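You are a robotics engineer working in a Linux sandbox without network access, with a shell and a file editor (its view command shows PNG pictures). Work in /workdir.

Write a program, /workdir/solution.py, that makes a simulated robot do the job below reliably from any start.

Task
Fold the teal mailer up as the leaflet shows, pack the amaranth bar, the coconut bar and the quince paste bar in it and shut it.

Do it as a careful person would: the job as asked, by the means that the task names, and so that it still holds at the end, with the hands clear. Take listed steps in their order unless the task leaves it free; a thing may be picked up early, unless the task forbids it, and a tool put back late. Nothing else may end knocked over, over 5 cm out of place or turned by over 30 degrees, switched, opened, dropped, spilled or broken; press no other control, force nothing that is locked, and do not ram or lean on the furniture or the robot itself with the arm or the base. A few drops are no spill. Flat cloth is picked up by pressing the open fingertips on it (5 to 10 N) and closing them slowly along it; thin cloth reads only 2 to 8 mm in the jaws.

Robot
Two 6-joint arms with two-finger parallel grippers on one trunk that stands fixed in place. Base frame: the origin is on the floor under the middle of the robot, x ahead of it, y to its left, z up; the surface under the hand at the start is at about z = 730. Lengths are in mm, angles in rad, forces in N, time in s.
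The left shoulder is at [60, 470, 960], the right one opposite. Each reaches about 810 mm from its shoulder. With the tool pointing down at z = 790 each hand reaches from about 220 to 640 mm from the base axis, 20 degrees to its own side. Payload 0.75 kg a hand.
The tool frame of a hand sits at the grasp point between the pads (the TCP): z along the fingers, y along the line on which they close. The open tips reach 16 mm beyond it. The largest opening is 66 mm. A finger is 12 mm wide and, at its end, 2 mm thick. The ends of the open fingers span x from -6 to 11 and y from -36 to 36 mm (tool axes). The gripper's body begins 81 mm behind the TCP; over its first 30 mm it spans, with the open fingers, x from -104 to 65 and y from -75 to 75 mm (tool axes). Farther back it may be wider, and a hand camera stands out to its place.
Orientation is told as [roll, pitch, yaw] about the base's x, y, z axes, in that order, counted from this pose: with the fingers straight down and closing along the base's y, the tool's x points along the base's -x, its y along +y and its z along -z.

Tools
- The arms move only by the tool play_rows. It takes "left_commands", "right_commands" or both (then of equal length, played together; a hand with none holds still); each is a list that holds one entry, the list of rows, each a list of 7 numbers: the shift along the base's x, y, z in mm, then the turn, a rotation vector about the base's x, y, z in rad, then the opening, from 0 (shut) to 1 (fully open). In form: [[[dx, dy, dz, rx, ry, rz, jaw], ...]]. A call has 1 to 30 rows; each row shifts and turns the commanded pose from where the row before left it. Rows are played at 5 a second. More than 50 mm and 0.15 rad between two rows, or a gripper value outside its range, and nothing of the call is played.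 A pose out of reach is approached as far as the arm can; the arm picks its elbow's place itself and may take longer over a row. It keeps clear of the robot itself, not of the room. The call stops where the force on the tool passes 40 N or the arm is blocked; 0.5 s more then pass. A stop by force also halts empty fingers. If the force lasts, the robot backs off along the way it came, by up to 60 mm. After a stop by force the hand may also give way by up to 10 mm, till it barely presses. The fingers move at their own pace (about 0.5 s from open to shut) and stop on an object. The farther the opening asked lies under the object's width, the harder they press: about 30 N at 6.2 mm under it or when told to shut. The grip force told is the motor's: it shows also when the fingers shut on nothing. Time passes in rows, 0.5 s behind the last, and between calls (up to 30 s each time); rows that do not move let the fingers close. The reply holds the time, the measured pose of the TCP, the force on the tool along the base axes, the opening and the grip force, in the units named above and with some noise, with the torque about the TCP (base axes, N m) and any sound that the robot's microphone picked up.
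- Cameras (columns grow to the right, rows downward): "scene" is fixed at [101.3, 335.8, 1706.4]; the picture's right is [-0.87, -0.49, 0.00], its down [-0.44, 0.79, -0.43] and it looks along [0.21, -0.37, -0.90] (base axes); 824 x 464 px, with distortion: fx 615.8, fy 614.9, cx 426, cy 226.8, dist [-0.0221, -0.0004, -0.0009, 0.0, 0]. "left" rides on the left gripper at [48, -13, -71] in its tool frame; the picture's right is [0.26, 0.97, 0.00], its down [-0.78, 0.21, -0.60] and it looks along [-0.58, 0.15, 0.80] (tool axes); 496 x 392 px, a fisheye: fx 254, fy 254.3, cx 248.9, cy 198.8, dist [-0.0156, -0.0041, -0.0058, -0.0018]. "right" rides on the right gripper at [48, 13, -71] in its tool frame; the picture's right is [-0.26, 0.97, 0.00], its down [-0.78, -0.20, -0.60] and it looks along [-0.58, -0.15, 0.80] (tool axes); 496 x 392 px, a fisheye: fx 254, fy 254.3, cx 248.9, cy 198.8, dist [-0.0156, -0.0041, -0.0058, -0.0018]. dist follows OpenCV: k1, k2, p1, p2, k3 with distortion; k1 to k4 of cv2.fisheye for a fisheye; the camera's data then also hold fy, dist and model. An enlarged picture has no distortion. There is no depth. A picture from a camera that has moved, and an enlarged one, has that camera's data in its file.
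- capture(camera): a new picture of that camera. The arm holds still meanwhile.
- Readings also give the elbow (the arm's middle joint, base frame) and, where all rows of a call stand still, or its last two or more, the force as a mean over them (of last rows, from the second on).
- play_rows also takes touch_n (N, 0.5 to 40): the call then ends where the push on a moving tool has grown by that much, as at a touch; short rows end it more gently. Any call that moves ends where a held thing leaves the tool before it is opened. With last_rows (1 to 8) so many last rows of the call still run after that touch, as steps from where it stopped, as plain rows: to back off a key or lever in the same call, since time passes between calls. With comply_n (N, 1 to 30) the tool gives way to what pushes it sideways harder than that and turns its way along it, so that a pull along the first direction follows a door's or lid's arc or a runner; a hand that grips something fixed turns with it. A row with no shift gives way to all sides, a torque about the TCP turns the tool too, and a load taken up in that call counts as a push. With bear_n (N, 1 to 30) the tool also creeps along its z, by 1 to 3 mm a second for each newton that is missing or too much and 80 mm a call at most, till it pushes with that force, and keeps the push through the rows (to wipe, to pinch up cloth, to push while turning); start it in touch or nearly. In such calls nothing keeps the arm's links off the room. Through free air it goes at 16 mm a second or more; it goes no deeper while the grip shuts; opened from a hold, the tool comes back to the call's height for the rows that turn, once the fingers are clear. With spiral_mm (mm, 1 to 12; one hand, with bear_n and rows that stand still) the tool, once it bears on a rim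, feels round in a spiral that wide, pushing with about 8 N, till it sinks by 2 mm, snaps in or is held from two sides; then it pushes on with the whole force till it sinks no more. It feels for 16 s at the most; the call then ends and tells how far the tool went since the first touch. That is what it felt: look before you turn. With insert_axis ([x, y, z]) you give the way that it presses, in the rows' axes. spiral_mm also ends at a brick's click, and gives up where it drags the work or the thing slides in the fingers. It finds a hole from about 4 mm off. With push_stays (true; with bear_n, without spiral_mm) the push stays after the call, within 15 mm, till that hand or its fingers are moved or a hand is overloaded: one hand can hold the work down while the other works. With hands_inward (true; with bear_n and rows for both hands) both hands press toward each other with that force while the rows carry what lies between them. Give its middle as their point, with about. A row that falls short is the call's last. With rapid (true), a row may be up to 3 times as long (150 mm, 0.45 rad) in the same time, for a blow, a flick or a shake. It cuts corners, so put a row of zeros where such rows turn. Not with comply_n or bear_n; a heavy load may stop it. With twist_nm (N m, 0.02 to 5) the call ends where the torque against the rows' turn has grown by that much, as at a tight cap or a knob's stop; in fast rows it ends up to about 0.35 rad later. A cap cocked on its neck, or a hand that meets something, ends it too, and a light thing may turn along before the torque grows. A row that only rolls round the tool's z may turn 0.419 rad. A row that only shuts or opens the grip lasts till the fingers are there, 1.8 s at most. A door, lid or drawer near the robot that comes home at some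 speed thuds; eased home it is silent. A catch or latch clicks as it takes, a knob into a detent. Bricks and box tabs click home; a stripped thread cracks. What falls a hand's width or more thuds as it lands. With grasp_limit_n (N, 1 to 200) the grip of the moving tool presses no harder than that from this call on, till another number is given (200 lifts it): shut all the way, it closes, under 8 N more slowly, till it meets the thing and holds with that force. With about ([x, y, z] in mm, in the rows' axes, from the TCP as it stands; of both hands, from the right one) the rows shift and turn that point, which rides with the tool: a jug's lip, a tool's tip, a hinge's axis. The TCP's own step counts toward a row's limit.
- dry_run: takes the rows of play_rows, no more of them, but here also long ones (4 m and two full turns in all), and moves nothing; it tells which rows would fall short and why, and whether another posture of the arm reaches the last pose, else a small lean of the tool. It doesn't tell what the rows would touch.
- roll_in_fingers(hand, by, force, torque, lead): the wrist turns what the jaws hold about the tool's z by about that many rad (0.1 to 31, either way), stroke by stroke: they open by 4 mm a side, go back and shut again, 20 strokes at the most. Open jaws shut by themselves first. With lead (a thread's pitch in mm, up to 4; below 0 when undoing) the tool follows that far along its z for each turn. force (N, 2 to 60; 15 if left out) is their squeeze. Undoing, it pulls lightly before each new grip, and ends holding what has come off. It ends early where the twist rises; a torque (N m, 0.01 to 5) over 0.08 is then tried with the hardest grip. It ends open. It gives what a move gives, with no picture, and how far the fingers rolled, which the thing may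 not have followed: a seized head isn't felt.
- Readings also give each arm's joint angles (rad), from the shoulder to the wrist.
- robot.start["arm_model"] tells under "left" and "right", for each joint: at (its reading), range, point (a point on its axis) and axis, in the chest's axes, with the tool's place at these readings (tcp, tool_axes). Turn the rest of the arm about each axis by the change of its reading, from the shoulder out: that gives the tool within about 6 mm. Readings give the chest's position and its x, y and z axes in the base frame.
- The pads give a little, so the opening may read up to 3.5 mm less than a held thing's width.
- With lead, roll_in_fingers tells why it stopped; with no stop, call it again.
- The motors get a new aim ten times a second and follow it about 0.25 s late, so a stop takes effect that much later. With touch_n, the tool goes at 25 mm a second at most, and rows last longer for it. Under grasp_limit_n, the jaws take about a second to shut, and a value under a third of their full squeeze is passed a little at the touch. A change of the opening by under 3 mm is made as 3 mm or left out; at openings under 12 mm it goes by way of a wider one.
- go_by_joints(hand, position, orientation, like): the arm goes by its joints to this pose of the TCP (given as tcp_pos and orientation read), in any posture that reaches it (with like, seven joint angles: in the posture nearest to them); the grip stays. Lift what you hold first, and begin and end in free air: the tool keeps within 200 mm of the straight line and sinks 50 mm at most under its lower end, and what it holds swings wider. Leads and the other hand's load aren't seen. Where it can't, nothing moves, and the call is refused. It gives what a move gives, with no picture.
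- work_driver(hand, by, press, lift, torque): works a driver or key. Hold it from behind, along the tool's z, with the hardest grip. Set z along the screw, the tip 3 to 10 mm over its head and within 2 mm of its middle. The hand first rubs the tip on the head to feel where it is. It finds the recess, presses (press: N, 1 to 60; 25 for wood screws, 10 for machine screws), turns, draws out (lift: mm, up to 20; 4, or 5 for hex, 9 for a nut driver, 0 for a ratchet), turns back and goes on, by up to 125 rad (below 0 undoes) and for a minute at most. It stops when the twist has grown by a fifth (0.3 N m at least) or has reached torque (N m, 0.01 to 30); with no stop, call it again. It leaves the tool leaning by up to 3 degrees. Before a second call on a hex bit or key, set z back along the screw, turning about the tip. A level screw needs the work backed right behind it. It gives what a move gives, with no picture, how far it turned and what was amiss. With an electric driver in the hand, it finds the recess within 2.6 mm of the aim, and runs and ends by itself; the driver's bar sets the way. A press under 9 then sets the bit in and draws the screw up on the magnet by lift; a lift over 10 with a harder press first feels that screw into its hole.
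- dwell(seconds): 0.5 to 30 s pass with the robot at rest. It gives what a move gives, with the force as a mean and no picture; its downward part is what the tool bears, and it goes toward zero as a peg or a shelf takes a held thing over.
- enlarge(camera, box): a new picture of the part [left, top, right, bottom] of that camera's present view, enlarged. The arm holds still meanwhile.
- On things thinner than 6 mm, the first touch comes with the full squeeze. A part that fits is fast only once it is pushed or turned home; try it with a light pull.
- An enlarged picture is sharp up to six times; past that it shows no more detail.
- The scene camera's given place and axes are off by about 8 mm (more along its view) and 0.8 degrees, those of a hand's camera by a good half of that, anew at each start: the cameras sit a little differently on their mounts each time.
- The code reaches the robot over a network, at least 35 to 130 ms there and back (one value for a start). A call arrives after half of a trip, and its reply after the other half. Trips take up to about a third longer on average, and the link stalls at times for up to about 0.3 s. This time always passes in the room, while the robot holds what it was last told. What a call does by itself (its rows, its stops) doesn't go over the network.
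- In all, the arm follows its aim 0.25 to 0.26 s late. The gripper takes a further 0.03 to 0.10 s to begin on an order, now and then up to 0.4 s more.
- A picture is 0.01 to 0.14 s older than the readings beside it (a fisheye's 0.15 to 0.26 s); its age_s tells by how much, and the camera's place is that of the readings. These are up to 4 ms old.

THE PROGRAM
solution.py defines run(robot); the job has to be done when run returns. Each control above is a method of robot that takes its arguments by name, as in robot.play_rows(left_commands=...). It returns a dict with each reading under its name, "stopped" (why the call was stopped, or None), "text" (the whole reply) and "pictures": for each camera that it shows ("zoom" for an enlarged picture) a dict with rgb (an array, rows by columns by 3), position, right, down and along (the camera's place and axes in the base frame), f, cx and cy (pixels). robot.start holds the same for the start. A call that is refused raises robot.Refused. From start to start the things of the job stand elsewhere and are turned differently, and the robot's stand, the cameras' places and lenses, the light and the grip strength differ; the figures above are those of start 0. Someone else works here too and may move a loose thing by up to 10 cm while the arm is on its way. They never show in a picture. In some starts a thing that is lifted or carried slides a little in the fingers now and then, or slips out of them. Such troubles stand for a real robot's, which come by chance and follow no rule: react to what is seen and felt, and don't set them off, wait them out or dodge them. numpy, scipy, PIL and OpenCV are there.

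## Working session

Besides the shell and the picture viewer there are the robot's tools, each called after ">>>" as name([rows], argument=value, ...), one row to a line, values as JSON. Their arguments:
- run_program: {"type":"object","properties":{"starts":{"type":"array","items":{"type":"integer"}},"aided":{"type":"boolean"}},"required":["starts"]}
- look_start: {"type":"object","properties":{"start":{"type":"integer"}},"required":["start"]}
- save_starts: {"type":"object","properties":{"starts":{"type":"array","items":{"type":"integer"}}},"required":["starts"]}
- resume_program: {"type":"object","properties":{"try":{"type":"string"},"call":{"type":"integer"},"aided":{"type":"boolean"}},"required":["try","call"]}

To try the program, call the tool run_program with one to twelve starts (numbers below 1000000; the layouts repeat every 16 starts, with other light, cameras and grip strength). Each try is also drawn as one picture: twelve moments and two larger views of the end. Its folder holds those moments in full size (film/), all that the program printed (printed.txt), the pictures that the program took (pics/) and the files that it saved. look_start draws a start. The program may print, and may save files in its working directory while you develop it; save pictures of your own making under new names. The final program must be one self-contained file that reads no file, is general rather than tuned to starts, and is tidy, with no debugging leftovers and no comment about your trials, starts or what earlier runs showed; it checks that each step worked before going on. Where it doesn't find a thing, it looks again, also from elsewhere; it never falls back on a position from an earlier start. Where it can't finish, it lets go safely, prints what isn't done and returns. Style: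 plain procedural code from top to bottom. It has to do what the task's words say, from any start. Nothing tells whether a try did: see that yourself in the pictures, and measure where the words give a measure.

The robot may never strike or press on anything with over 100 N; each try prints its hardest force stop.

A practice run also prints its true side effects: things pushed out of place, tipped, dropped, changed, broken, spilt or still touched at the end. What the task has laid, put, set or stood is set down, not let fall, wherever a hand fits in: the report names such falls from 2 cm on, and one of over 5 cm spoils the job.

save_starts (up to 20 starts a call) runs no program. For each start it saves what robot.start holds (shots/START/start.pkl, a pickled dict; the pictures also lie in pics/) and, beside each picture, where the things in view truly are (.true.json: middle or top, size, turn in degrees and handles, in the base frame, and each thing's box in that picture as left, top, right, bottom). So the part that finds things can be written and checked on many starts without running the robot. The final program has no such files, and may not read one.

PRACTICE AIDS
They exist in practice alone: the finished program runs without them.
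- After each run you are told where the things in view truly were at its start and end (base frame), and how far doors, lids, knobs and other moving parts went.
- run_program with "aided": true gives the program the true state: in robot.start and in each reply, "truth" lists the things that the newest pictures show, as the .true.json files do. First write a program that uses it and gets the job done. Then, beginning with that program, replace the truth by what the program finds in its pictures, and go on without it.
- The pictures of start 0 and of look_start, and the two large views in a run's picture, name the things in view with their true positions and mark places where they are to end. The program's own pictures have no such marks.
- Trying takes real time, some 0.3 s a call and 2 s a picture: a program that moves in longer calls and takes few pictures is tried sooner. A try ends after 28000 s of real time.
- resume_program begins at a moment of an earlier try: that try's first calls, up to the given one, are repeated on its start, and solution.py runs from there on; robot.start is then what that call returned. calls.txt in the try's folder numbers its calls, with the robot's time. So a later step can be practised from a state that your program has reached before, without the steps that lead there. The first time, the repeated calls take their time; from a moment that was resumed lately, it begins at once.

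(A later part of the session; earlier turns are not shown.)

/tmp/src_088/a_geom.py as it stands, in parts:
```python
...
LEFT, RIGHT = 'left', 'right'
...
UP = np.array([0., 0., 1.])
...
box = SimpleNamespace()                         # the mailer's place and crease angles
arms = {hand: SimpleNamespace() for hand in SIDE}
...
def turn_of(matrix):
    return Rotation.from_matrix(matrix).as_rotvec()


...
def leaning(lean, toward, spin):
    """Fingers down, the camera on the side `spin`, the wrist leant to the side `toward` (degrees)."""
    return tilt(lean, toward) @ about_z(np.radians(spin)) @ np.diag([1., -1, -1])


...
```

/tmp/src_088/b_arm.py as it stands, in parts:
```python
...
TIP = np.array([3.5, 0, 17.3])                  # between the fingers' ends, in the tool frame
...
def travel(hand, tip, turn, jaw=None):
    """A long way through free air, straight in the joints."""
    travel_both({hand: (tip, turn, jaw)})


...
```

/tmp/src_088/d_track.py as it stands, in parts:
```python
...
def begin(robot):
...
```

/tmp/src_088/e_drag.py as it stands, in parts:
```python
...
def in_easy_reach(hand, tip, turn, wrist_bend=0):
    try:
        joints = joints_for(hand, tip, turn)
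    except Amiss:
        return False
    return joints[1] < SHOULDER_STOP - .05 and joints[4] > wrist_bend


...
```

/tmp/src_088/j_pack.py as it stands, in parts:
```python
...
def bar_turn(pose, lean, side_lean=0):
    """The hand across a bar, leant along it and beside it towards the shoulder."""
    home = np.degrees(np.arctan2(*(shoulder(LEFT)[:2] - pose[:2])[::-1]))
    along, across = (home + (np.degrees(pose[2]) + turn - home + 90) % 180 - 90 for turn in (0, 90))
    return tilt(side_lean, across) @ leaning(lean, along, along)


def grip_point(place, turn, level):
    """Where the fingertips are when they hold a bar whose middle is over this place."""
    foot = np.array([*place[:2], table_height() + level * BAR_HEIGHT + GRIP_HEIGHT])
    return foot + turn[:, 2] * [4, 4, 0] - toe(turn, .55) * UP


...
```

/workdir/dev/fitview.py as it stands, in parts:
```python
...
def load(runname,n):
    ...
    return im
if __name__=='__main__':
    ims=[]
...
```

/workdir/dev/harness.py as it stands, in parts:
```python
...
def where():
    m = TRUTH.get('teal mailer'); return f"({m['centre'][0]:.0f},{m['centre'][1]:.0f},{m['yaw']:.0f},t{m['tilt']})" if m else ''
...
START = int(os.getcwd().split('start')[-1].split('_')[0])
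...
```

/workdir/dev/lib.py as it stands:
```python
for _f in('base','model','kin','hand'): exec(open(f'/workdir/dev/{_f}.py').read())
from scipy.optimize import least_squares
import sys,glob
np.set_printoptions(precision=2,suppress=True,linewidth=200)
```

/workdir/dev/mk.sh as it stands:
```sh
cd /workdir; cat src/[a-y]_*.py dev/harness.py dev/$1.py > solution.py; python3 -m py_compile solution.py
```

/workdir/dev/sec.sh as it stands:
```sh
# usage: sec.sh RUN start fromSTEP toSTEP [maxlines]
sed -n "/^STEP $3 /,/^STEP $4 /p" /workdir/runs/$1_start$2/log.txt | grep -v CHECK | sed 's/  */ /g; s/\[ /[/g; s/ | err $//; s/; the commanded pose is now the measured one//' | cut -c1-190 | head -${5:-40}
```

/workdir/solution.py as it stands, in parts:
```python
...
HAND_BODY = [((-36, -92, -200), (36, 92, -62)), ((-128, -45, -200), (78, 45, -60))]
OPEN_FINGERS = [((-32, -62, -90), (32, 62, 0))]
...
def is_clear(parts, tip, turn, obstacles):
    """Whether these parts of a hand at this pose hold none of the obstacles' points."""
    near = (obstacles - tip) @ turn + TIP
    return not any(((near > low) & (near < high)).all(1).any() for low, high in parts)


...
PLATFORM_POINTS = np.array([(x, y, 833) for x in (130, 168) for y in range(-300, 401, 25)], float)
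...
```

```bash
cd /workdir; sh dev/sec.sh 090 227 22 99 70; for s in 201 211 218 224 225 226; do echo "## $s"; sh dev/sec.sh 090 $s 22 99 70 | grep -E "over|holding|look l|AMISS|SLID| left "; done
```

```text
STEP 22 shut the lid
[517 t=1095] look l 123 0.98 [1 5 3] (380,-36,-90,t0)
[520 t=1099] over (380,-36,-90,t0) tip [-76 3 71] miss [0 0 0] F [3 4 -4] w 46.5
[522 t=1101] holding Ltop=95 Linner=84 (381,-34,-90,t0) tip [-75 0 64] miss [3 -4 -1] F [4 2 21] w 46.5
[524 t=1104] look r 107 0.99 [6 -6 -2] (381,-34,-90,t0) | err Ltop=-14 Linner=14
[527 t=1112] tipped Lwing=129 lid=54 (362,-31,-100,t0) tip [38 -11 91] miss [-2 7 7] F [-1 4 6] w 0.0
[528 t=1112] holding Ltop=95 (362,-31,-100,t0) tip [-67 -10 63] miss [5 -9 -1] F [7 2 18] w 46.5
[531 t=1116] look r 107 0.5 [-6 26 -1] (362,-31,-100,t0) back=91 Lwing=104 lid=15 | err Ltop=-14 Linner=14 Lwing=-11
[531 t=1116] look r 100 0.54 [-8 29 -6] (362,-31,-100,t0) | err Ltop=-14 Linner=14 Lwing=-11 lid=6
[531 t=1116] look r 137 0.9 [-8 41 -1] (362,-31,-100,t0) | err Ltop=-14 Linner=14 Lwing=-11
[534 t=1125] look r 115 0.86 [0 -1 0] (362,-31,-100,t1) | err Ltop=-14 Linner=14 Lwing=-11
[537 t=1130] lid, lag [0. -1. -2.] Lwing=107 lid=27 tuck=88 (362,-31,-100,t1) tip [10 7 131] miss [0 1 2] F [-5 5 0] w 44.4
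[539 t=1133] lid, lag [1. 1. -1.] Lwing=111 lid=37 tuck=100 (362,-31,-100,t0) tip [9 -4 119] miss [-1 0 3] F [-5 4 0] w 38.8
[541 t=1135] lid, lag [2. -1. -4.] Lwing=115 lid=43 tuck=112 (362,-31,-100,t0) tip [8 -9 110] miss [-3 1 6] F [-5 2 2] w 33.6
[543 t=1137] lid, lag [2. 0. -1.] Lwing=129 lid=55 tuck=112 (362,-31,-100,t0) tip [8 -17 96] miss [-4 1 5] F [1 0 7] w 33.9
[545 t=1139] lid, lag [1. -2. -2.] Lwing=144 lid=60 tuck=113 (362,-31,-100,t0) tip [9 -20 88] miss [-4 3 7] F [7 -3 6] w 33.9
[547 t=1140] lid, lag [1. -5. -8.] Lwing=146 lid=61 tuck=116 (362,-31,-100,t0) tip [9 -19 84] miss [-5 7 13] F [6 1 12] w 34.6
[547 t=1140] AMISS shut the lid | something is in the way of the lid | at ['shut_lid']
[560 t=1172] found again lid=44 Lwing=97 Rwing=97 est (364,-14,-97) (361,-12,-97,t0) Lwing=94 lid=26 tuck=76
[563 t=1182] look r 13 0.3 [2 -2 0] (361,-12,-97,t0) | err Ltop=-14 Linner=13 lid=16
[563 t=1182] look r 9 0.33 [3 -2 1] (361,-12,-97,t0) | err Ltop=-14 Linner=13 lid=14
[563 t=1182] look r 34 0.67 [1 -2 0] (361,-12,-97,t0) | err Ltop=-14 Linner=13 lid=7 tuck=11
[563 t=1182] look r 16 0.3 [1 -2 0] (361,-12,-97,t0) | err Ltop=-14 Linner=13 lid=16
[563 t=1182] look r 0 0.0 [0 5 0] (361,-12,-97,t0) | err Ltop=-14 Linner=13 lid=18
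[563 t=1182] look r 14 0.37 [2 -2 -1] (361,-12,-97,t0) | err Ltop=-14 Linner=13 lid=16
[575 t=1202] look l 65 0.4 [-2 5 5] (377,-40,-88,t0) Rwing=94 | err Ltop=-14 Linner=13
[575 t=1202] look l 116 0.72 [-5 9 7] (377,-40,-88,t0) | err Ltop=-14 Linner=13
[575 t=1202] look l 111 0.69 [-4 8 9] (377,-40,-88,t0) | err Ltop=-14 Linner=13
[575 t=1202] look l 79 0.61 [0 6 4] (377,-40,-88,t0) | err Ltop=-14 Linner=13 tuck=9
[575 t=1202] look l 63 0.43 [0 3 4] (377,-40,-88,t0) | err Ltop=-14 Linner=13
[575 t=1202] look l 63 0.66 [0 4 3] (377,-40,-88,t0) | err Ltop=-14 Linner=13 lid=-7 tuck=13
[578 t=1212] over Lwing=97 (378,-44,-89,t0) tip [-76 4 71] miss [0 0 0] F [1 1 1] w 46.5
[580 t=1214] holding Ltop=95 Lwing=103 (378,-44,-89,t0) tip [-74 4 68] miss [3 0 4] F [3 3 26] w 46.5
[583 t=1222] look r 90 0.67 [2 -4 1] (378,-44,-89,t0) | err Ltop=-14 Linner=14 Lwing=-8
[583 t=1222] look r 92 0.69 [3 -8 1] (378,-44,-89,t0) | err Ltop=-14 Linner=14 Lwing=-8
[583 t=1222] look r 89 0.67 [2 -5 1] (378,-44,-89,t0) | err Ltop=-14 Linner=14 Lwing=-8
[583 t=1222] look r 89 0.67 [2 -4 1] (378,-44,-89,t0) | err Ltop=-14 Linner=14 Lwing=-8
[583 t=1222] look r 90 0.66 [1 5 3] (378,-44,-89,t0) | err Ltop=-14 Linner=14 Lwing=-8 lid=-10 tuck=9
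[583 t=1222] look r 92 0.7 [2 -5 1] (378,-44,-89,t0) | err Ltop=-14 Linner=14 Lwing=-8
[586 t=1233] lid, lag [-1. 1. 0.] Lwing=106 lid=36 tuck=82 (378,-44,-89,t0) tip [11 1 126] miss [1 -1 0] F [-5 6 -1] w 43.0
[588 t=1235] lid, lag [-0. 1. -1.] Lwing=110 lid=43 tuck=91 (378,-44,-89,t0) tip [10 -6 117] miss [0 -1 1] F [-4 4 1] w 39.9
[590 t=1237] lid, lag [-0. 0. -1.] Lwing=115 lid=50 tuck=108 (378,-43,-89,t0) tip [10 -10 107] miss [0 -1 2] F [-4 4 2] w 31.8
[592 t=1239] lid, lag [0. -2. -3.] Lwing=122 lid=56 tuck=109 (378,-43,-89,t0) tip [10 -15 98] miss [0 1 4] F [-4 3 2] w 31.8
[594 t=1241] lid, lag [1. -2. -1.] Lwing=141 lid=64 tuck=109 (378,-43,-89,t0) tip [9 -19 87] miss [0 2 5] F [2 -1 9] w 32.2
[596 t=1243] lid, lag [1. -6. -7.] lid=64 tuck=112 (378,-43,-89,t0) tip [9 -18 83] miss [-1 8 11] F [0 4 12] w 34.6
[598 t=1245] lid, lag [1. -12. -10.] Lwing=143 lid=65 tuck=104 (378,-43,-89,t0) tip [9 -27 83] miss [-2 17 15] F [7 4 12] w 56.3
[598 t=1245] AMISS shut the lid | something is in the way of the lid | at ['shut_lid']
[610 t=1276] found again lid=35 Lwing=95 Rwing=81 est (368,-42,-92) (365,-40,-92,t0) Lwing=94 lid=31 tuck=76
[613 t=1287] look l 137 0.87 [-1 6 4] (365,-40,-92,t0) | err Ltop=-14 Linner=14 Rwing=-14
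[616 t=1291] over (365,-40,-92,t0) tip [-76 6 72] miss [0 0 0] F [-3 -2 2] w 46.5
[618 t=1293] holding Ltop=95 Lwing=104 (365,-40,-93,t1) tip [-74 1 66] miss [3 -3 2] F [4 2 20] w 46.5
[621 t=1298] look r 53 0.39 [4 -3 1] (365,-39,-93,t1) | err Ltop=-14 Linner=14 Lwing=-6
[621 t=1298] look r 43 0.3 [12 -5 4] (365,-39,-93,t1) | err Ltop=-14 Linner=14 Lwing=-6 Rwing=-8
[621 t=1298] look r 55 0.4 [3 -2 2] (365,-39,-93,t1) | err Ltop=-14 Linner=14 Lwing=-6 Rwing=5
[621 t=1298] look r 77 0.59 [3 0 1] (365,-39,-93,t1) | err Ltop=-14 Linner=14 Lwing=-6 Rwing=-13
[621 t=1298] look r 83 0.62 [4 1 0] (365,-39,-93,t1) | err Ltop=-14 Linner=14 Lwing=-6 tuck=5
[621 t=1298] look r 101 0.78 [4 -4 0] (365,-39,-93,t1) | err Ltop=-14 Linner=14 Lwing=-6 Rwing=-13
[624 t=1310] lid, lag [-0. 2. 2.] Lwing=108 lid=40 tuck=87 (365,-38,-92,t0) tip [10 -7 119] miss [0 -2 -2] F [-5 5 -1] w 43.4
[626 t=1312] lid, lag [-0. 1. -0.] Lwing=110 lid=45 tuck=98 (365,-38,-92,t0) tip [10 -10 113] miss [0 -3 -1] F [-4 4 0] w 40.9
[628 t=1314] lid, lag [1. 1. -1.] Lwing=112 lid=48 tuck=114 (365,-38,-92,t0) tip [9 -11 107] miss [-1 -3 0] F [-3 2 2] w 34.6
[630 t=1316] lid, lag [1. -1. -2.] Lwing=119 lid=54 tuck=116 (365,-38,-92,t0) tip [9 -16 97] miss [-2 -2 2] F [-5 2 1] w 32.9
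[632 t=1318] lid, lag [1. -1. -2.] Lwing=134 lid=62 tuck=116 (365,-38,-92,t0) tip [9 -20 87] miss [-2 -1 3] F [2 -2 8] w 33.2
[634 t=1319] lid, lag [-1. -6. -4.] Lwing=143 lid=64 tuck=120 (365,-38,-92,t0) tip [11 -19 81] miss [0 5 7] F [-1 4 8] w 35.0
[636 t=1322] lid, lag [1. -11. -7.] lid=64 tuck=104 (365,-38,-92,t0) tip [9 -28 81] miss [-2 13 12] F [8 2 11] w 59.1
[636 t=1322] AMISS shut the lid | something is in the way of the lid | at ['shut_lid']
[648 t=1353] found again lid=38 Lwing=97 Rwing=79 est (358,-37,-94) (355,-35,-94,t0) Lwing=94 lid=31 tuck=76
[651 t=1364] look r 28 0.76 [1 -1 -1] (355,-35,-94,t0) | err Ltop=-14 Linner=14 Rwing=-15
[663 t=1383] look l 81 0.5 [12 4 4] (379,-24,-86,t0) back=89 Rwing=97 | err Ltop=-14 Linner=13 Rwing=-18
[663 t=1383] look l 102 0.66 [12 10 8] (379,-24,-86,t0) | err Ltop=-14 Linner=13 Rwing=-18
[663 t=1383] look l 101 0.66 [12 10 9] (379,-24,-86,t0) | err Ltop=-14 Linner=13 Rwing=-18
## 201
[586 t=1209] look l 116 0.97 [1 2 1] (378,-31,-90,t0)
[588 t=1213] over (378,-31,-90,t0) tip [-78 4 71] miss [0 0 0] F [-3 -3 1] w 45.1
[590 t=1215] holding Linner=84 Ltop=95 (378,-31,-90,t0) tip [-76 1 65] miss [2 -3 0] F [3 1 21] w 45.1
[596 t=1226] holding Ltop=95 (378,-31,-90,t0) tip [-73 -2 65] miss [1 -4 1] F [0 1 21] w 45.1
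[624 t=1257] holding Ltop=95 (378,-31,-90,t0) tip [-74 0 65] miss [1 -4 1] F [2 -1 22] w 45.1
[627 t=1261] left Ltop=95 (378,-31,-90,t0) tip [-151 -10 124] miss [-1 0 -1] F [3 2 -3] w 45.1
## 211
[481 t=1054] look l 109 0.97 [0 5 2] (380,-36,-90,t0) | err Ltop=-5
[484 t=1058] over (380,-36,-90,t0) tip [-80 -1 66] miss [0 0 0] F [1 1 1] w 47.6
[486 t=1060] holding Ltop=86 (382,-38,-91,t0) tip [-77 3 65] miss [0 -1 0] F [2 5 25] w 47.4
[492 t=1072] holding Ltop=86 (381,-38,-91,t0) tip [-77 -5 65] miss [0 -2 1] F [3 4 24] w 47.0
[520 t=1105] holding Ltop=86 (381,-38,-91,t0) tip [-77 -2 65] miss [-1 -2 0] F [2 4 23] w 47.0
[523 t=1109] left Ltop=86 (381,-38,-91,t0) tip [-151 -14 123] miss [-1 -4 -2] F [3 4 -3] w 47.6
## 218
[609 t=1300] look l 129 0.95 [2 0 -1] (369,-35,-90,t0) | err Rtop=-5 Rinner=5
[612 t=1304] over (369,-35,-90,t0) tip [-78 2 68] miss [0 0 0] F [2 4 -3] w 46.9
[614 t=1306] holding Louter=90 Ltop=86 (369,-35,-90,t0) tip [-78 2 65] miss [-1 -2 0] F [-2 1 26] w 46.5
[620 t=1318] holding Ltop=86 (369,-35,-90,t0) tip [-76 6 65] miss [-1 -2 0] F [-2 1 23] w 46.5
[648 t=1349] holding Ltop=86 (369,-35,-90,t0) tip [-77 5 65] miss [-1 -2 0] F [0 1 24] w 46.5
[651 t=1354] left Ltop=86 (369,-35,-90,t0) tip [-150 -13 124] miss [0 -3 -1] F [3 3 -3] w 46.9
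## 224
[504 t=1066] look l 111 0.95 [0 1 0] (382,-33,-89,t0)
[507 t=1070] over (382,-33,-89,t0) tip [-77 5 72] miss [0 0 0] F [-3 -4 2] w 48.1
[509 t=1072] holding Louter=90 Ltop=85 (382,-33,-89,t0) tip [-78 3 65] miss [-1 -1 0] F [-1 5 23] w 45.4
[515 t=1084] holding Ltop=85 (382,-33,-89,t0) tip [-78 5 65] miss [-2 -1 0] F [1 4 23] w 45.0
[543 t=1119] holding Ltop=85 (381,-33,-89,t0) tip [-78 3 65] miss [-3 -1 0] F [-1 3 22] w 44.8
[546 t=1123] left Ltop=85 (381,-33,-89,t0) tip [-151 -12 125] miss [-1 -2 0] F [2 3 -3] w 45.0
## 225
[588 t=1212] look l 118 0.97 [2 0 1] (382,-36,-90,t0)
[591 t=1216] over (382,-36,-90,t0) tip [-76 3 72] miss [0 0 0] F [1 0 1] w 47.0
[593 t=1218] holding Ltop=95 Linner=84 (382,-36,-90,t0) tip [-75 0 65] miss [2 -4 0] F [2 2 19] w 47.0
[599 t=1229] holding Ltop=95 (382,-36,-90,t0) tip [-73 2 65] miss [1 -4 0] F [1 1 22] w 47.0
[627 t=1260] holding Ltop=95 (382,-36,-90,t0) tip [-71 2 65] miss [1 -5 0] F [2 0 20] w 47.0
[630 t=1264] left Ltop=95 (382,-36,-90,t0) tip [-150 -12 126] miss [0 -2 1] F [2 4 -4] w 47.0
## 226
[538 t=1151] look l 110 0.96 [0 3 0] (375,-36,-90,t0)
[541 t=1155] over (375,-36,-90,t0) tip [-78 2 69] miss [0 0 0] F [0 0 1] w 44.9
[543 t=1157] holding Ltop=81 (376,-36,-90,t0) tip [-78 3 65] miss [-1 -1 1] F [-1 2 23] w 44.9
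[549 t=1168] holding Ltop=81 (376,-36,-90,t0) tip [-75 3 65] miss [-1 -1 1] F [0 2 23] w 44.9
[577 t=1204] holding Ltop=81 (375,-36,-90,t0) tip [-72 3 65] miss [-1 -1 1] F [1 3 22] w 44.9
[580 t=1208] left Ltop=81 (375,-37,-90,t0) tip [-149 -13 127] miss [1 -3 2] F [3 3 -4] w 44.9
```

```bash
cd /workdir; cat > dev/h3.py <<'EOF'
def body(robot):
    begin(robot); box.centre = np.array([375, -42, 731.5]); rng = np.random.default_rng(START); out = []
    travel(LEFT, np.array([380, 240, 850.]), leaning(0, 0, 90), 1)
    while len(out) < 70:
        y, yaw, lean, side, up = rng.uniform(90, 420), rng.uniform(0, np.pi), rng.uniform(0, 40), rng.uniform(-22, 8), rng.choice([0, 0, 0, 40, 77])
        turn = bar_turn(np.array([245, y, yaw]), lean, side)
        if not in_easy_reach(LEFT, grip_point(np.array([245, y, yaw]), turn, 0), turn): continue
        lo, hi, why = 190, 318, ''
        for _ in range(6):
            x = (lo + hi) / 2; place = grip_point(np.array([x, y, yaw]), turn, 0) + up * UP - turn @ TIP
            r = robot.r.dry_run(left_commands=[[[*map(float, place - arms[LEFT].command[0]), *map(float, turn_of(turn @ arms[LEFT].command[1].T)), .87]]])
            bad = 'fall short' in r['text']
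            if bad: why = r['text']
            lo, hi = (x, hi) if bad else (lo, x)
        out.append(dict(y=y, yaw=yaw, lean=lean, side=side, up=up, turn=turn, x=hi, why=why, place=grip_point(np.array([hi, y, yaw]), turn, 0) + up * UP - turn @ TIP))
    pickle.dump(out, open('dry.pkl', 'wb'))
EOF
sh dev/mk.sh h3
```

```text
(no output)
```

>>> run_program(starts=[214,215,216,217], aided=true)

```text
start 214: the program ran to its end; ended at 39 s after 423 calls; force stops 0; side effects: none; picture: runs/091_start214/film.png
truly, at the start (base frame, mm): teal mailer middle [335.0, -59.0, 731.0], turned -71.0 degrees; amaranth bar middle [461.0, 186.0, 738.0], turned 88.0 degrees; teal mailer inside top [339.0, -57.0, 733.0], turned -71.0 degrees; coconut bar middle [308.0, 216.0, 738.0], turned -100.0 degrees; quince paste bar middle [589.0, 168.0, 738.0], turned 136.0 degrees; teal mailer right back ear middle [444.0, -130.0, 731.0], turned to 0.0 degrees (shut 90.0, open 0.0); teal mailer back wall middle [412.0, -32.0, 731.0], turned to -0.0 degrees (shut 90.0, open 0.0); teal mailer right outer wall middle [372.0, -166.0, 731.0], turned to -0.0 degrees (shut 90.0, open 0.0); teal mailer right wall top middle [383.0, -197.0, 731.0], turned to -0.0 degrees (shut 90.0, open 0.0); teal mailer right lid wing middle [518.0, -95.0, 731.0], turned to 0.0 degrees (shut 90.0, open 0.0); teal mailer lid middle [487.0, -7.0, 731.0], turned to -0.0 degrees (shut 90.0, open 0.0); teal mailer right inner wall middle [393.0, -227.0, 731.0], turned to -0.0 degrees (shut 90.0, open 0.0); teal mailer right front ear middle [293.0, -181.0, 731.0], turned to -0.0 degrees (shut 90.0, open 0.0); teal mailer left inner wall middle [278.0, 109.0, 731.0], turned to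 -0.0 degrees (shut 90.0, open 0.0); teal mailer front wall middle [259.0, -85.0, 731.0], turned to 0.0 degrees (shut 90.0, open 0.0); teal mailer left back ear middle [377.0, 64.0, 731.0], turned to 0.0 degrees (shut 90.0, open 0.0)
truly, at the end (base frame, mm): teal mailer middle [335.0, -59.0, 731.0], turned -71.0 degrees; amaranth bar middle [461.0, 186.0, 738.0], turned 88.0 degrees; teal mailer inside top [339.0, -57.0, 733.0], turned -71.0 degrees; coconut bar middle [308.0, 216.0, 738.0], turned -100.0 degrees; quince paste bar middle [589.0, 168.0, 738.0], turned 136.0 degrees; teal mailer left inner wall middle [278.0, 109.0, 731.0], turned to -0.0 degrees (shut 90.0, open 0.0); teal mailer left back ear middle [377.0, 64.0, 731.0], turned to 0.0 degrees (shut 90.0, open 0.0); teal mailer left lid wing middle [457.0, 82.0, 731.0], turned to 0.0 degrees (shut 90.0, open 0.0); folded t-shirt middle [383.0, -385.0, 761.0], turned -89.0 degrees; teal mailer left wall top middle [288.0, 79.0, 731.0], turned to -0.0 degrees (shut 90.0, open 0.0); folded t-shirt middle [375.0, -393.0, 740.0], turned -91.0 degrees; teal mailer left outer wall middle [299.0, 48.0, 731.0], turned to -0.0 degrees (shut 90.0, open 0.0); teal mailer right inner wall middle [393.0, -227.0, 731.0], turned to -0.0 degrees (shut 90.0, open 0.0); teal mailer right wall top middle [383.0, -197.0, 731.0], turned to -0.0 degrees (shut 90.0, open 0.0); teal mailer right front ear middle [293.0, -181.0, 731.0], turned to -0.0 degrees (shut 90.0, open 0.0); teal mailer right outer wall middle [372.0, -166.0, 731.0], turned to -0.0 degrees (shut 90.0, open 0.0)
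truly, parts that move: teal mailer right back ear turns from 90 (shut) to 0 (open) degrees: 0 at the start, 0 to 0 on the way, 0 at the end; teal mailer back wall turns from 90 (shut) to 0 (open) degrees: -0 at the start, -0 to -0 on the way, -0 at the end; teal mailer right outer wall turns from 90 (shut) to 0 (open) degrees: -0 at the start, -0 to -0 on the way, -0 at the end; teal mailer right wall top turns from 90 (shut) to 0 (open) degrees: -0 at the start, -0 to -0 on the way, -0 at the end; teal mailer right lid wing turns from 90 (shut) to 0 (open) degrees: 0 at the start, 0 to 0 on the way, 0 at the end; teal mailer lid turns from 90 (shut) to 0 (open) degrees: -0 at the start, -0 to -0 on the way, -0 at the end; teal mailer right inner wall turns from 90 (shut) to 0 (open) degrees: -0 at the start, -0 to -0 on the way, -0 at the end; teal mailer right front ear turns from 90 (shut) to 0 (open) degrees: -0 at the start, -0 to -0 on the way, -0 at the end

start 215: the program ran to its end; ended at 43 s after 423 calls; force stops 0; side effects: none; picture: runs/091_start215/film.png
truly, at the start (base frame, mm): teal mailer middle [331.0, -114.0, 731.0], turned -60.0 degrees; amaranth bar middle [432.0, 159.0, 738.0], turned -179.0 degrees; teal mailer inside top [334.0, -112.0, 733.0], turned -60.0 degrees; coconut bar middle [312.0, 124.0, 738.0], turned -46.0 degrees; quince paste bar middle [577.0, 141.0, 738.0], turned -154.0 degrees; teal mailer back wall middle [401.0, -73.0, 731.0], turned to -0.0 degrees (shut 90.0, open 0.0); teal mailer right back ear middle [451.0, -163.0, 731.0], turned to 0.0 degrees (shut 90.0, open 0.0); teal mailer right outer wall middle [388.0, -212.0, 731.0], turned to -0.0 degrees (shut 90.0, open 0.0);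 teal mailer right wall top middle [404.0, -240.0, 731.0], turned to -0.0 degrees (shut 90.0, open 0.0); teal mailer front wall middle [261.0, -155.0, 731.0], turned to 0.0 degrees (shut 90.0, open 0.0); teal mailer right front ear middle [313.0, -243.0, 731.0], turned to -0.0 degrees (shut 90.0, open 0.0); teal mailer right lid wing middle [517.0, -114.0, 731.0], turned to 0.0 degrees (shut 90.0, open 0.0); teal mailer lid middle [470.0, -34.0, 731.0], turned to -0.0 degrees (shut 90.0, open 0.0); teal mailer right inner wall middle [420.0, -268.0, 731.0], turned to -0.0 degrees (shut 90.0, open 0.0); teal mailer left back ear middle [348.0, 14.0, 731.0], turned to 0.0 degrees (shut 90.0, open 0.0); teal mailer left outer wall middle [274.0, -16.0, 731.0], turned to -0.0 degrees (shut 90.0, open 0.0)
truly, at the end (base frame, mm): teal mailer middle [331.0, -114.0, 731.0], turned -60.0 degrees; amaranth bar middle [432.0, 159.0, 738.0], turned -179.0 degrees; teal mailer inside top [334.0, -112.0, 733.0], turned -60.0 degrees; coconut bar middle [312.0, 124.0, 738.0], turned -46.0 degrees; quince paste bar middle [577.0, 141.0, 738.0], turned -154.0 degrees; teal mailer left lid wing middle [423.0, 47.0, 731.0], turned to 0.0 degrees (shut 90.0, open 0.0); folded t-shirt middle [383.0, -435.0, 761.0], turned -89.0 degrees; teal mailer right front ear middle [313.0, -243.0, 731.0], turned to -0.0 degrees (shut 90.0, open 0.0); teal mailer right inner wall middle [420.0, -268.0, 731.0], turned to -0.0 degrees (shut 90.0, open 0.0); teal mailer right wall top middle [404.0, -240.0, 731.0], turned to -0.0 degrees (shut 90.0, open 0.0); teal mailer right outer wall middle [388.0, -212.0, 731.0], turned to -0.0 degrees (shut 90.0, open 0.0); folded t-shirt middle [375.0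, -443.0, 740.0], turned -91.0 degrees; teal mailer left back ear middle [348.0, 14.0, 731.0], turned to 0.0 degrees (shut 90.0, open 0.0); teal mailer left inner wall middle [241.0, 40.0, 731.0], turned to -0.0 degrees (shut 90.0, open 0.0); teal mailer left wall top middle [258.0, 12.0, 731.0], turned to -0.0 degrees (shut 90.0, open 0.0); teal mailer front wall middle [261.0, -155.0, 731.0], turned to 0.0 degrees (shut 90.0, open 0.0)
truly, parts that move: teal mailer back wall turns from 90 (shut) to 0 (open) degrees: -0 at the start, -0 to -0 on the way, -0 at the end; teal mailer right back ear turns from 90 (shut) to 0 (open) degrees: 0 at the start, 0 to 0 on the way, 0 at the end; teal mailer right outer wall turns from 90 (shut) to 0 (open) degrees: -0 at the start, -0 to -0 on the way, -0 at the end; teal mailer right wall top turns from 90 (shut) to 0 (open) degrees: -0 at the start, -0 to -0 on the way, -0 at the end; teal mailer front wall turns from 90 (shut) to 0 (open) degrees: 0 at the start, 0 to 0 on the way, 0 at the end; teal mailer right front ear turns from 90 (shut) to 0 (open) degrees: -0 at the start, -0 to -0 on the way, -0 at the end; teal mailer right lid wing turns from 90 (shut) to 0 (open) degrees: 0 at the start, 0 to 0 on the way, 0 at the end; teal mailer lid turns from 90 (shut) to 0 (open) degrees: -0 at the start, -0 to -0 on the way, -0 at the end

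start 216: the program ran to its end; ended at 34 s after 423 calls; force stops 0; side effects: none; picture: runs/091_start216/film.png
truly, at the start (base frame, mm): teal mailer middle [353.0, -95.0, 731.0], turned -106.0 degrees; amaranth bar middle [435.0, 161.0, 738.0], turned -10.0 degrees; teal mailer inside top [357.0, -96.0, 733.0], turned -106.0 degrees; coconut bar middle [302.0, 189.0, 738.0], turned 3.0 degrees; quince paste bar middle [572.0, 83.0, 738.0], turned -107.0 degrees; teal mailer left inner wall middle [401.0, 76.0, 731.0], turned to -0.0 degrees (shut 90.0, open 0.0); teal mailer left wall top middle [393.0, 45.0, 731.0], turned to -0.0 degrees (shut 90.0, open 0.0); teal mailer left outer wall middle [384.0, 14.0, 731.0], turned to -0.0 degrees (shut 90.0, open 0.0); teal mailer left front ear middle [304.0, 25.0, 731.0], turned to -0.0 degrees (shut 90.0, open 0.0); teal mailer front wall middle [276.0, -74.0, 731.0], turned to 0.0 degrees (shut 90.0, open 0.0); teal mailer right outer wall middle [323.0, -204.0, 731.0], turned to -0.0 degrees (shut 90.0, open 0.0); teal mailer back wall middle [432.0, -117.0, 731.0], turned to -0.0 degrees (shut 90.0, open 0.0); teal mailer right front ear middle [249.0, -173.0, 731.0], turned to -0.0 degrees (shut 90.0, open 0.0); teal mailer right wall top middle [314.0, -236.0, 731.0], turned to -0.0 degrees (shut 90.0, open 0.0); teal mailer right back ear middle [402.0, -215.0, 731.0], turned to 0.0 degrees (shut 90.0, open 0.0); teal mailer left back ear middle [458.0, -18.0, 731.0], turned to 0.0 degrees (shut 90.0, open 0.0)
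truly, at the end (base frame, mm): teal mailer middle [353.0, -95.0, 731.0], turned -106.0 degrees; amaranth bar middle [435.0, 161.0, 738.0], turned -10.0 degrees; teal mailer inside top [357.0, -96.0, 733.0], turned -106.0 degrees; coconut bar middle [302.0, 189.0, 738.0], turned 3.0 degrees; quince paste bar middle [572.0, 83.0, 738.0], turned -107.0 degrees; teal mailer left inner wall middle [401.0, 76.0, 731.0], turned to -0.0 degrees (shut 90.0, open 0.0); teal mailer left wall top middle [393.0, 45.0, 731.0], turned to -0.0 degrees (shut 90.0, open 0.0); folded t-shirt middle [383.0, -435.0, 761.0], turned -89.0 degrees; teal mailer right inner wall middle [306.0, -267.0, 731.0], turned to -0.0 degrees (shut 90.0, open 0.0); teal mailer right wall top middle [314.0, -236.0, 731.0], turned to -0.0 degrees (shut 90.0, open 0.0); teal mailer left outer wall middle [384.0, 14.0, 731.0], turned to -0.0 degrees (shut 90.0, open 0.0); teal mailer left front ear middle [304.0, 25.0, 731.0], turned to -0.0 degrees (shut 90.0, open 0.0); folded t-shirt middle [375.0, -443.0, 740.0], turned -91.0 degrees; teal mailer right back ear middle [402.0, -215.0, 731.0], turned to 0.0 degrees (shut 90.0, open 0.0); teal mailer right outer wall middle [323.0, -204.0, 731.0], turned to -0.0 degrees (shut 90.0, open 0.0); teal mailer right lid wing middle [483.0, -229.0, 731.0], turned to 0.0 degrees (shut 90.0, open 0.0)
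truly, parts that move: teal mailer left inner wall turns from 90 (shut) to 0 (open) degrees: -0 at the start, -0 to -0 on the way, -0 at the end; teal mailer left wall top turns from 90 (shut) to 0 (open) degrees: -0 at the start, -0 to -0 on the way, -0 at the end; teal mailer left outer wall turns from 90 (shut) to 0 (open) degrees: -0 at the start, -0 to -0 on the way, -0 at the end; teal mailer left front ear turns from 90 (shut) to 0 (open) degrees: -0 at the start, -0 to -0 on the way, -0 at the end; teal mailer front wall turns from 90 (shut) to 0 (open) degrees: 0 at the start, 0 to 0 on the way, 0 at the end; teal mailer right outer wall turns from 90 (shut) to 0 (open) degrees: -0 at the start, -0 to -0 on the way, -0 at the end; teal mailer back wall turns from 90 (shut) to 0 (open) degrees: -0 at the start, -0 to -0 on the way, -0 at the end; teal mailer right front ear turns from 90 (shut) to 0 (open) degrees: -0 at the start, -0 to -0 on the way, -0 at the end

start 217: the program ran to its end; ended at 25 s after 423 calls; force stops 0; side effects: none; picture: runs/091_start217/film.png
truly, at the start (base frame, mm): teal mailer middle [394.0, -193.0, 731.0], turned -84.0 degrees; amaranth bar middle [535.0, 47.0, 738.0], turned 80.0 degrees; teal mailer inside top [398.0, -193.0, 733.0], turned -84.0 degrees; coconut bar middle [418.0, 49.0, 738.0], turned -9.0 degrees; quince paste bar middle [642.0, 87.0, 738.0], turned 117.0 degrees; teal mailer left inner wall middle [375.0, -16.0, 731.0], turned to -0.0 degrees (shut 90.0, open 0.0); teal mailer left wall top middle [378.0, -48.0, 731.0], turned to -0.0 degrees (shut 90.0, open 0.0); teal mailer left outer wall middle [382.0, -81.0, 731.0], turned to -0.0 degrees (shut 90.0, open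 0.0); teal mailer right outer wall middle [406.0, -306.0, 731.0], turned to -0.0 degrees (shut 90.0, open 0.0); teal mailer right wall top middle [409.0, -338.0, 731.0], turned to -0.0 degrees (shut 90.0, open 0.0); teal mailer right front ear middle [325.0, -304.0, 731.0], turned to -0.0 degrees (shut 90.0, open 0.0); teal mailer left front ear middle [304.0, -100.0, 731.0], turned to -0.0 degrees (shut 90.0, open 0.0); teal mailer right back ear middle [484.0, -287.0, 731.0], turned to 0.0 degrees (shut 90.0, open 0.0); teal mailer right inner wall middle [413.0, -370.0, 731.0], turned to -0.0 degrees (shut 90.0, open 0.0); teal mailer front wall middle [314.0, -202.0, 731.0], turned to 0.0 degrees (shut 90.0, open 0.0); teal mailer back wall middle [474.0, -185.0, 731.0], turned to -0.0 degrees (shut 90.0, open 0.0)
truly, at the end (base frame, mm): teal mailer middle [394.0, -193.0, 731.0], turned -84.0 degrees; amaranth bar middle [535.0, 47.0, 738.0], turned 80.0 degrees; teal mailer inside top [398.0, -193.0, 733.0], turned -84.0 degrees; coconut bar middle [418.0, 49.0, 738.0], turned -9.0 degrees; quince paste bar middle [642.0, 87.0, 738.0], turned 117.0 degrees; teal mailer right front ear middle [325.0, -304.0, 731.0], turned to -0.0 degrees (shut 90.0, open 0.0); teal mailer right outer wall middle [406.0, -306.0, 731.0], turned to -0.0 degrees (shut 90.0, open 0.0); teal mailer right wall top middle [409.0, -338.0, 731.0], turned to -0.0 degrees (shut 90.0, open 0.0); teal mailer right inner wall middle [413.0, -370.0, 731.0], turned to -0.0 degrees (shut 90.0, open 0.0); teal mailer front wall middle [314.0, -202.0, 731.0], turned to 0.0 degrees (shut 90.0, open 0.0); teal mailer right back ear middle [484.0, -287.0, 731.0], turned to 0.0 degrees (shut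 90.0, open 0.0); folded t-shirt middle [433.0, -485.0, 761.0], turned -89.0 degrees; teal mailer left inner wall middle [375.0, -16.0, 731.0], turned to -0.0 degrees (shut 90.0, open 0.0); folded t-shirt middle [425.0, -493.0, 740.0], turned -91.0 degrees; teal mailer back wall middle [474.0, -185.0, 731.0], turned to -0.0 degrees (shut 90.0, open 0.0); teal mailer left wall top middle [378.0, -48.0, 731.0], turned to -0.0 degrees (shut 90.0, open 0.0)
truly, parts that move: teal mailer left inner wall turns from 90 (shut) to 0 (open) degrees: -0 at the start, -0 to -0 on the way, -0 at the end; teal mailer left wall top turns from 90 (shut) to 0 (open) degrees: -0 at the start, -0 to -0 on the way, -0 at the end; teal mailer left outer wall turns from 90 (shut) to 0 (open) degrees: -0 at the start, -0 to -0 on the way, -0 at the end; teal mailer right outer wall turns from 90 (shut) to 0 (open) degrees: -0 at the start, -0 to -0 on the way, -0 at the end; teal mailer right wall top turns from 90 (shut) to 0 (open) degrees: -0 at the start, -0 to -0 on the way, -0 at the end; teal mailer right front ear turns from 90 (shut) to 0 (open) degrees: -0 at the start, -0 to -0 on the way, -0 at the end; teal mailer left front ear turns from 90 (shut) to 0 (open) degrees: -0 at the start, -0 to -0 on the way, -0 at the end; teal mailer right back ear turns from 90 (shut) to 0 (open) degrees: 0 at the start, 0 to 0 on the way, 0 at the end
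```

```bash
cd /workdir; cat > /tmp/fitplat.py <<'EOF'
import pickle, glob, numpy as np, re, collections
exec(open('/workdir/runs/089_start212/solution.py').read())
D=[d for f in sorted(glob.glob('/workdir/runs/091_*/dry.pkl')) for d in pickle.load(open(f,'rb'))]
print(len(D), collections.Counter(re.sub(r'[-\d.]+','',d['why'].split(';')[0]) for d in D))
def mine(d,parts,pts):
    tip=d['place']+d['turn']@TIP
    ok=[dx for dx in range(-60,90) if is_clear(parts,tip+(dx,0,0),d['turn'],pts)]
    bad=[dx for dx in range(-60,90) if dx not in ok]
    return (max(bad)+1 if bad else -60), (min(ok) if ok else 99)
if __name__=='__main__':
    R=np.array([[d['y'],np.degrees(d['yaw']),d['lean'],d['side'],d['up'],d['x'],*mine(d,HAND_BODY+OPEN_FINGERS,PLATFORM_POINTS)] for d in D])
    np.set_printoptions(suppress=True,precision=0,linewidth=200)
    print(np.percentile(R[:,6],[0,5,25,50,75,95,100]))
    print(R[np.argsort(R[:,7])][:40])
EOF
python3 /tmp/fitplat.py
```

```text
280 Counter({"left hand would fall short: row  (row : the arm would meet the robot's body": 266, "left hand would fall short: row  (row : the arm can't take that pose from this posture": 11, 'left hand would fall short: row  (row : joint  at its end ( is at the shoulder)': 3})
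[-60. -23.   4.  10.  18.  41.  69.]
[[412.  81.  38.  -7.  77. 220. -60. -60.]
 [412.  94.  12. -19.  77. 214. -60. -60.]
 [397. 103.  40. -14.  77. 230. -60. -60.]
 [212. 123.  34.   8.  77. 286. -24. -48.]
 [295.  74.   4. -17.  77. 212. -43. -43.]
 [320. 106.   3. -20.  77. 212. -41. -41.]
 [401.  77.  28. -15.   0. 218. -39. -39.]
 [416. 144.  37. -16.  40. 268. -36. -36.]
 [165.  93.  16. -14.  77. 214. -35. -35.]
 [173.  60.  27. -19.  77. 210. -35. -35.]
 [150.  52.  35. -19.  77. 208. -21. -34.]
 [348.  95.  10. -20.  77. 214. -33. -33.]
 [167. 119.  38.   5.  40. 318. -30. -30.]
 [147.  42.   8. -10.  77. 208. -27. -27.]
 [147. 137.  30.  -1.   0. 318. -25. -25.]
 [404. 142.  39. -22.  40. 264. -23. -23.]
 [389. 121.  29.   5.   0. 314. -21. -21.]
 [362. 120.  17. -20.  77. 210. -21. -21.]
 [391.  99.  32.  -0.  40. 252. -20. -20.]
 [217.  56.  12.  -8.  77. 212. -10. -20.]
 [317. 138.  38.   7.  40. 318. -16. -16.]
 [366. 133.  37.   0.  77. 254. -15. -15.]
 [372.  55.  11. -19.  77. 206. -15. -15.]
 [368. 106.  37.   1.  40. 258.  16. -15.]
 [286. 126.  30.   7.  77. 254. -13. -13.]
 [246.  82.  39. -21.  77. 212. -12. -12.]
 [309. 119.  12.  -1.  40. 244. -11. -11.]
 [123.  47.  26. -14.   0. 210. -11. -11.]
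 [315. 131.  17.  -9.  40. 238.   3. -11.]
 [317.  72.   6. -17.   0. 222. -10. -10.]
 [285.  69.  11. -21.   0. 216. -10. -10.]
 [326. 151.  32.   1.   0. 318. -10. -10.]
 [392.  42.   8. -21.  77. 204. -10. -10.]
 [273.  37.  12. -22.  77. 200.  -9.  -9.]
 [297. 157.  31.   6.   0. 318.  -9.  -9.]
 [200.  58.   9. -15.   0. 222.  -9.  -9.]
 [197. 116.  15.  -3.  40. 244.  -8.  -8.]
 [129. 159.  11.   1.  40. 230.  -8.  -8.]
 [376. 163.  13.   0.  40. 232.  31.  -7.]
 [292. 127.  12. -13.  40. 228.  -7.  -7.]]
```

```bash
cd /workdir; cat > /tmp/fit2.py <<'EOF'
exec(open('/tmp/fitplat.py').read().split("if __name__")[0])
D=[d for d in D if 'body' in d['why'] and d['x']<316]
P=np.array([d['place'] for d in D])-[1,0,0]; T=np.array([d['turn'] for d in D])
print(len(D))
def need(S,X0,Z0):
    # how far in +x each pose has to shift for all balls to be clear
    c=P[:,None]+np.einsum('nij,kj->nki',T,S[:,:3]); r=S[:,3]
    dz=np.maximum(c[...,2]-Z0,0)
    reach=np.where(dz<r,np.sqrt(np.maximum(r*r-dz*dz,1e-6)),-6*(dz-r))
    return (X0+reach-c[...,0]).max(1)
def build(v):
    v=v.reshape(-1,4); return np.vstack([v,v*[1,-1,1,1]])
rng=np.random.default_rng(0); 
for K in (2,3,4,5,6):
  best=None
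  for it in range(60):
    v=np.c_[rng.uniform(-70,50,K),rng.uniform(0,50,K),rng.uniform(-200,0,K),rng.uniform(15,45,K)].ravel()
    r=least_squares(lambda v:need(build(v),182,836),v,loss='soft_l1',f_scale=2,max_nfev=80)
    if best is None or r.cost<best.cost: best=r
  np.set_printoptions(suppress=True,precision=0,linewidth=200)
  print(K,best.cost,np.percentile(best.fun,[0,2,10,50,90,98,100])); print(best.x.reshape(-1,4))
EOF
python3 /tmp/fit2.py; grep -n "def boxes" -A14 dev/pl.py
```

```text
280 Counter({"left hand would fall short: row  (row : the arm would meet the robot's body": 266, "left hand would fall short: row  (row : the arm can't take that pose from this posture": 11, 'left hand would fall short: row  (row : joint  at its end ( is at the shoulder)': 3})
266
2 1643.8485885102846 [-31. -13.  -8.  -0.   7.  12.  16.]
[[  1.  27.  -6.  14.]
 [ -4.  20. -84.  50.]]
3 1120.5120355961587 [-29. -12.  -4.   0.   5.   8.  13.]
[[ -0.  25.  -8.  16.]
 [ -3.  31. -80.  39.]
 [ 49.  -0. -79.   9.]]
4 813.8458264885801 [-21.  -7.  -4.   0.   4.   8.  12.]
[[  3.  33. -42.  24.]
 [  1.  26.  -5.  14.]
 [ 41.  -0. -82.  16.]
 [ -4.  40. -86.  32.]]
5 802.9522432050937 [-17.  -7.  -3.   0.   4.   8.  17.]
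[[  47.    0.  -80.   11.]
 [   2.  -30.   -1.   10.]
 [ -31.   42. -122.   37.]
 [  -3.   40.  -84.   32.]
 [  -1.   30.  -37.   26.]]
6 721.6799796055539 [-21.  -6.  -3.   0.   4.   6.  10.]
[[  -1.   34.  -46.   25.]
 [   3.   36.  -23.   13.]
 [  43.    0.  -81.   14.]
 [-112.  -42. -182. -120.]
 [  -3.   40.  -85.   32.]
 [   3.   31.    1.    8.]]
6:def boxes(h):
7-    s=-SIDE[h]
8-    return np.array([[-21,21,-75,75,-98,-73],[-40,30,-22,22,-135,-85],[-114,-62,-24,24,-137,-94],[-65,-38,-15,15,-134,-110],[42,64,13*s-13,13*s+13,-92,-70],[20,45,7*s-8,7*s+8,-90,-82],[-32,32,-32,32,-200,-135],[-45,45,-45,45,-255,-200]],float)
9-BN=['rail','motor','housing','bracket','cube','stalk','wrist','wrist2']
10-def body_d(h,q):
11-    B=boxes(h); d=np.maximum(B[None,:,0::2]-q[:,None],q[:,None]-B[None,:,1::2])
12-    return np.linalg.norm(np.maximum(d,0),axis=2)+np.minimum(d.max(2),0)
13-def fing_d(q,w,s):
14-    a=17.3-q[:,2]; ac=np.clip(a,0,90); y=q[:,1]*s-w/2
15-    dx=np.maximum((np.maximum(-1.55-.339*ac,-26)-q[:,0])*.95,(q[:,0]-np.minimum(8.5+.209*ac+np.clip(ac-52,0,10),30))*.98)
16-    dy=np.maximum(np.minimum(.088*ac,6)-y,(y-np.minimum(1+.408*ac,27))*.93); dz=np.maximum(-a,a-90)
17-    d=np.column_stack([dx,dy,dz]); return np.linalg.norm(np.maximum(d,0),axis=1)+np.minimum(d.max(1),0)
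18-def _pp():
19-    o={}
20-    for n,(_,_,_,poly) in PANELS.items():
```

```bash
cd /workdir; cat > /tmp/fit3.py <<'EOF'
exec(open('/tmp/fit2.py').read().split("rng=")[0])
np.set_printoptions(suppress=True,precision=0,linewidth=200)
def b(v): # finger end, finger middle, rail end (mirrored), camera, housing
    m=v[2:14].reshape(3,4); return np.vstack([m,m*[1,-1,1,1],v[14:].reshape(-1,4)])
rng=np.random.default_rng(1); best=None
v0=np.array([182,836, 1,26,-5,14, 3,33,-42,24, -4,40,-86,32, 45,-13,-82,16, -90,0,-115,25.])
for it in range(150):
    r=least_squares(lambda v:np.r_[need(b(v),v[0],v[1]),(v-v0)*.03],v0+rng.normal(0,8,len(v0)),loss='soft_l1',f_scale=2,max_nfev=80)
    if best is None or r.cost<best.cost: best=r
v=best.x; f=need(b(v),v[0],v[1]); print(best.cost,np.percentile(f,[0,2,10,50,90,98,100])); print(v[:2]); print(v[2:].reshape(-1,4))
for i in np.argsort(f)[:8]: d=D[i]; print(np.array([f[i],d['y'],np.degrees(d['yaw']),d['lean'],d['side'],d['up'],d['x']]))
EOF
python3 /tmp/fit3.py
```

```text
280 Counter({"left hand would fall short: row  (row : the arm would meet the robot's body": 266, "left hand would fall short: row  (row : the arm can't take that pose from this posture": 11, 'left hand would fall short: row  (row : joint  at its end ( is at the shoulder)': 3})
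266
572.3376524103393 [-14.  -6.  -3.  -0.   3.   7.  12.]
[159. 825.]
[[   3.   31.   -1.   32.]
 [  11.   46.  -42.   36.]
 [  -3.   40.  -84.   55.]
 [  70.  -13.  -82.   14.]
 [ -90.    0. -115.   25.]]
[-14. 366. 133.  37.   0.  77. 254.]
[-12. 397. 103.  40. -14.  77. 230.]
[ -8. 365.  24.  38.   2.  77. 244.]
[ -7. 374.  19.  20. -10.  77. 210.]
[ -6. 243.  18.  38.   4.   0. 288.]
[ -6. 201. 155.  22.  -5.  77. 216.]
[ -5. 105.  70.   0.  -6.  40. 234.]
[ -5. 391.  99.  32.  -0.  40. 252.]
```

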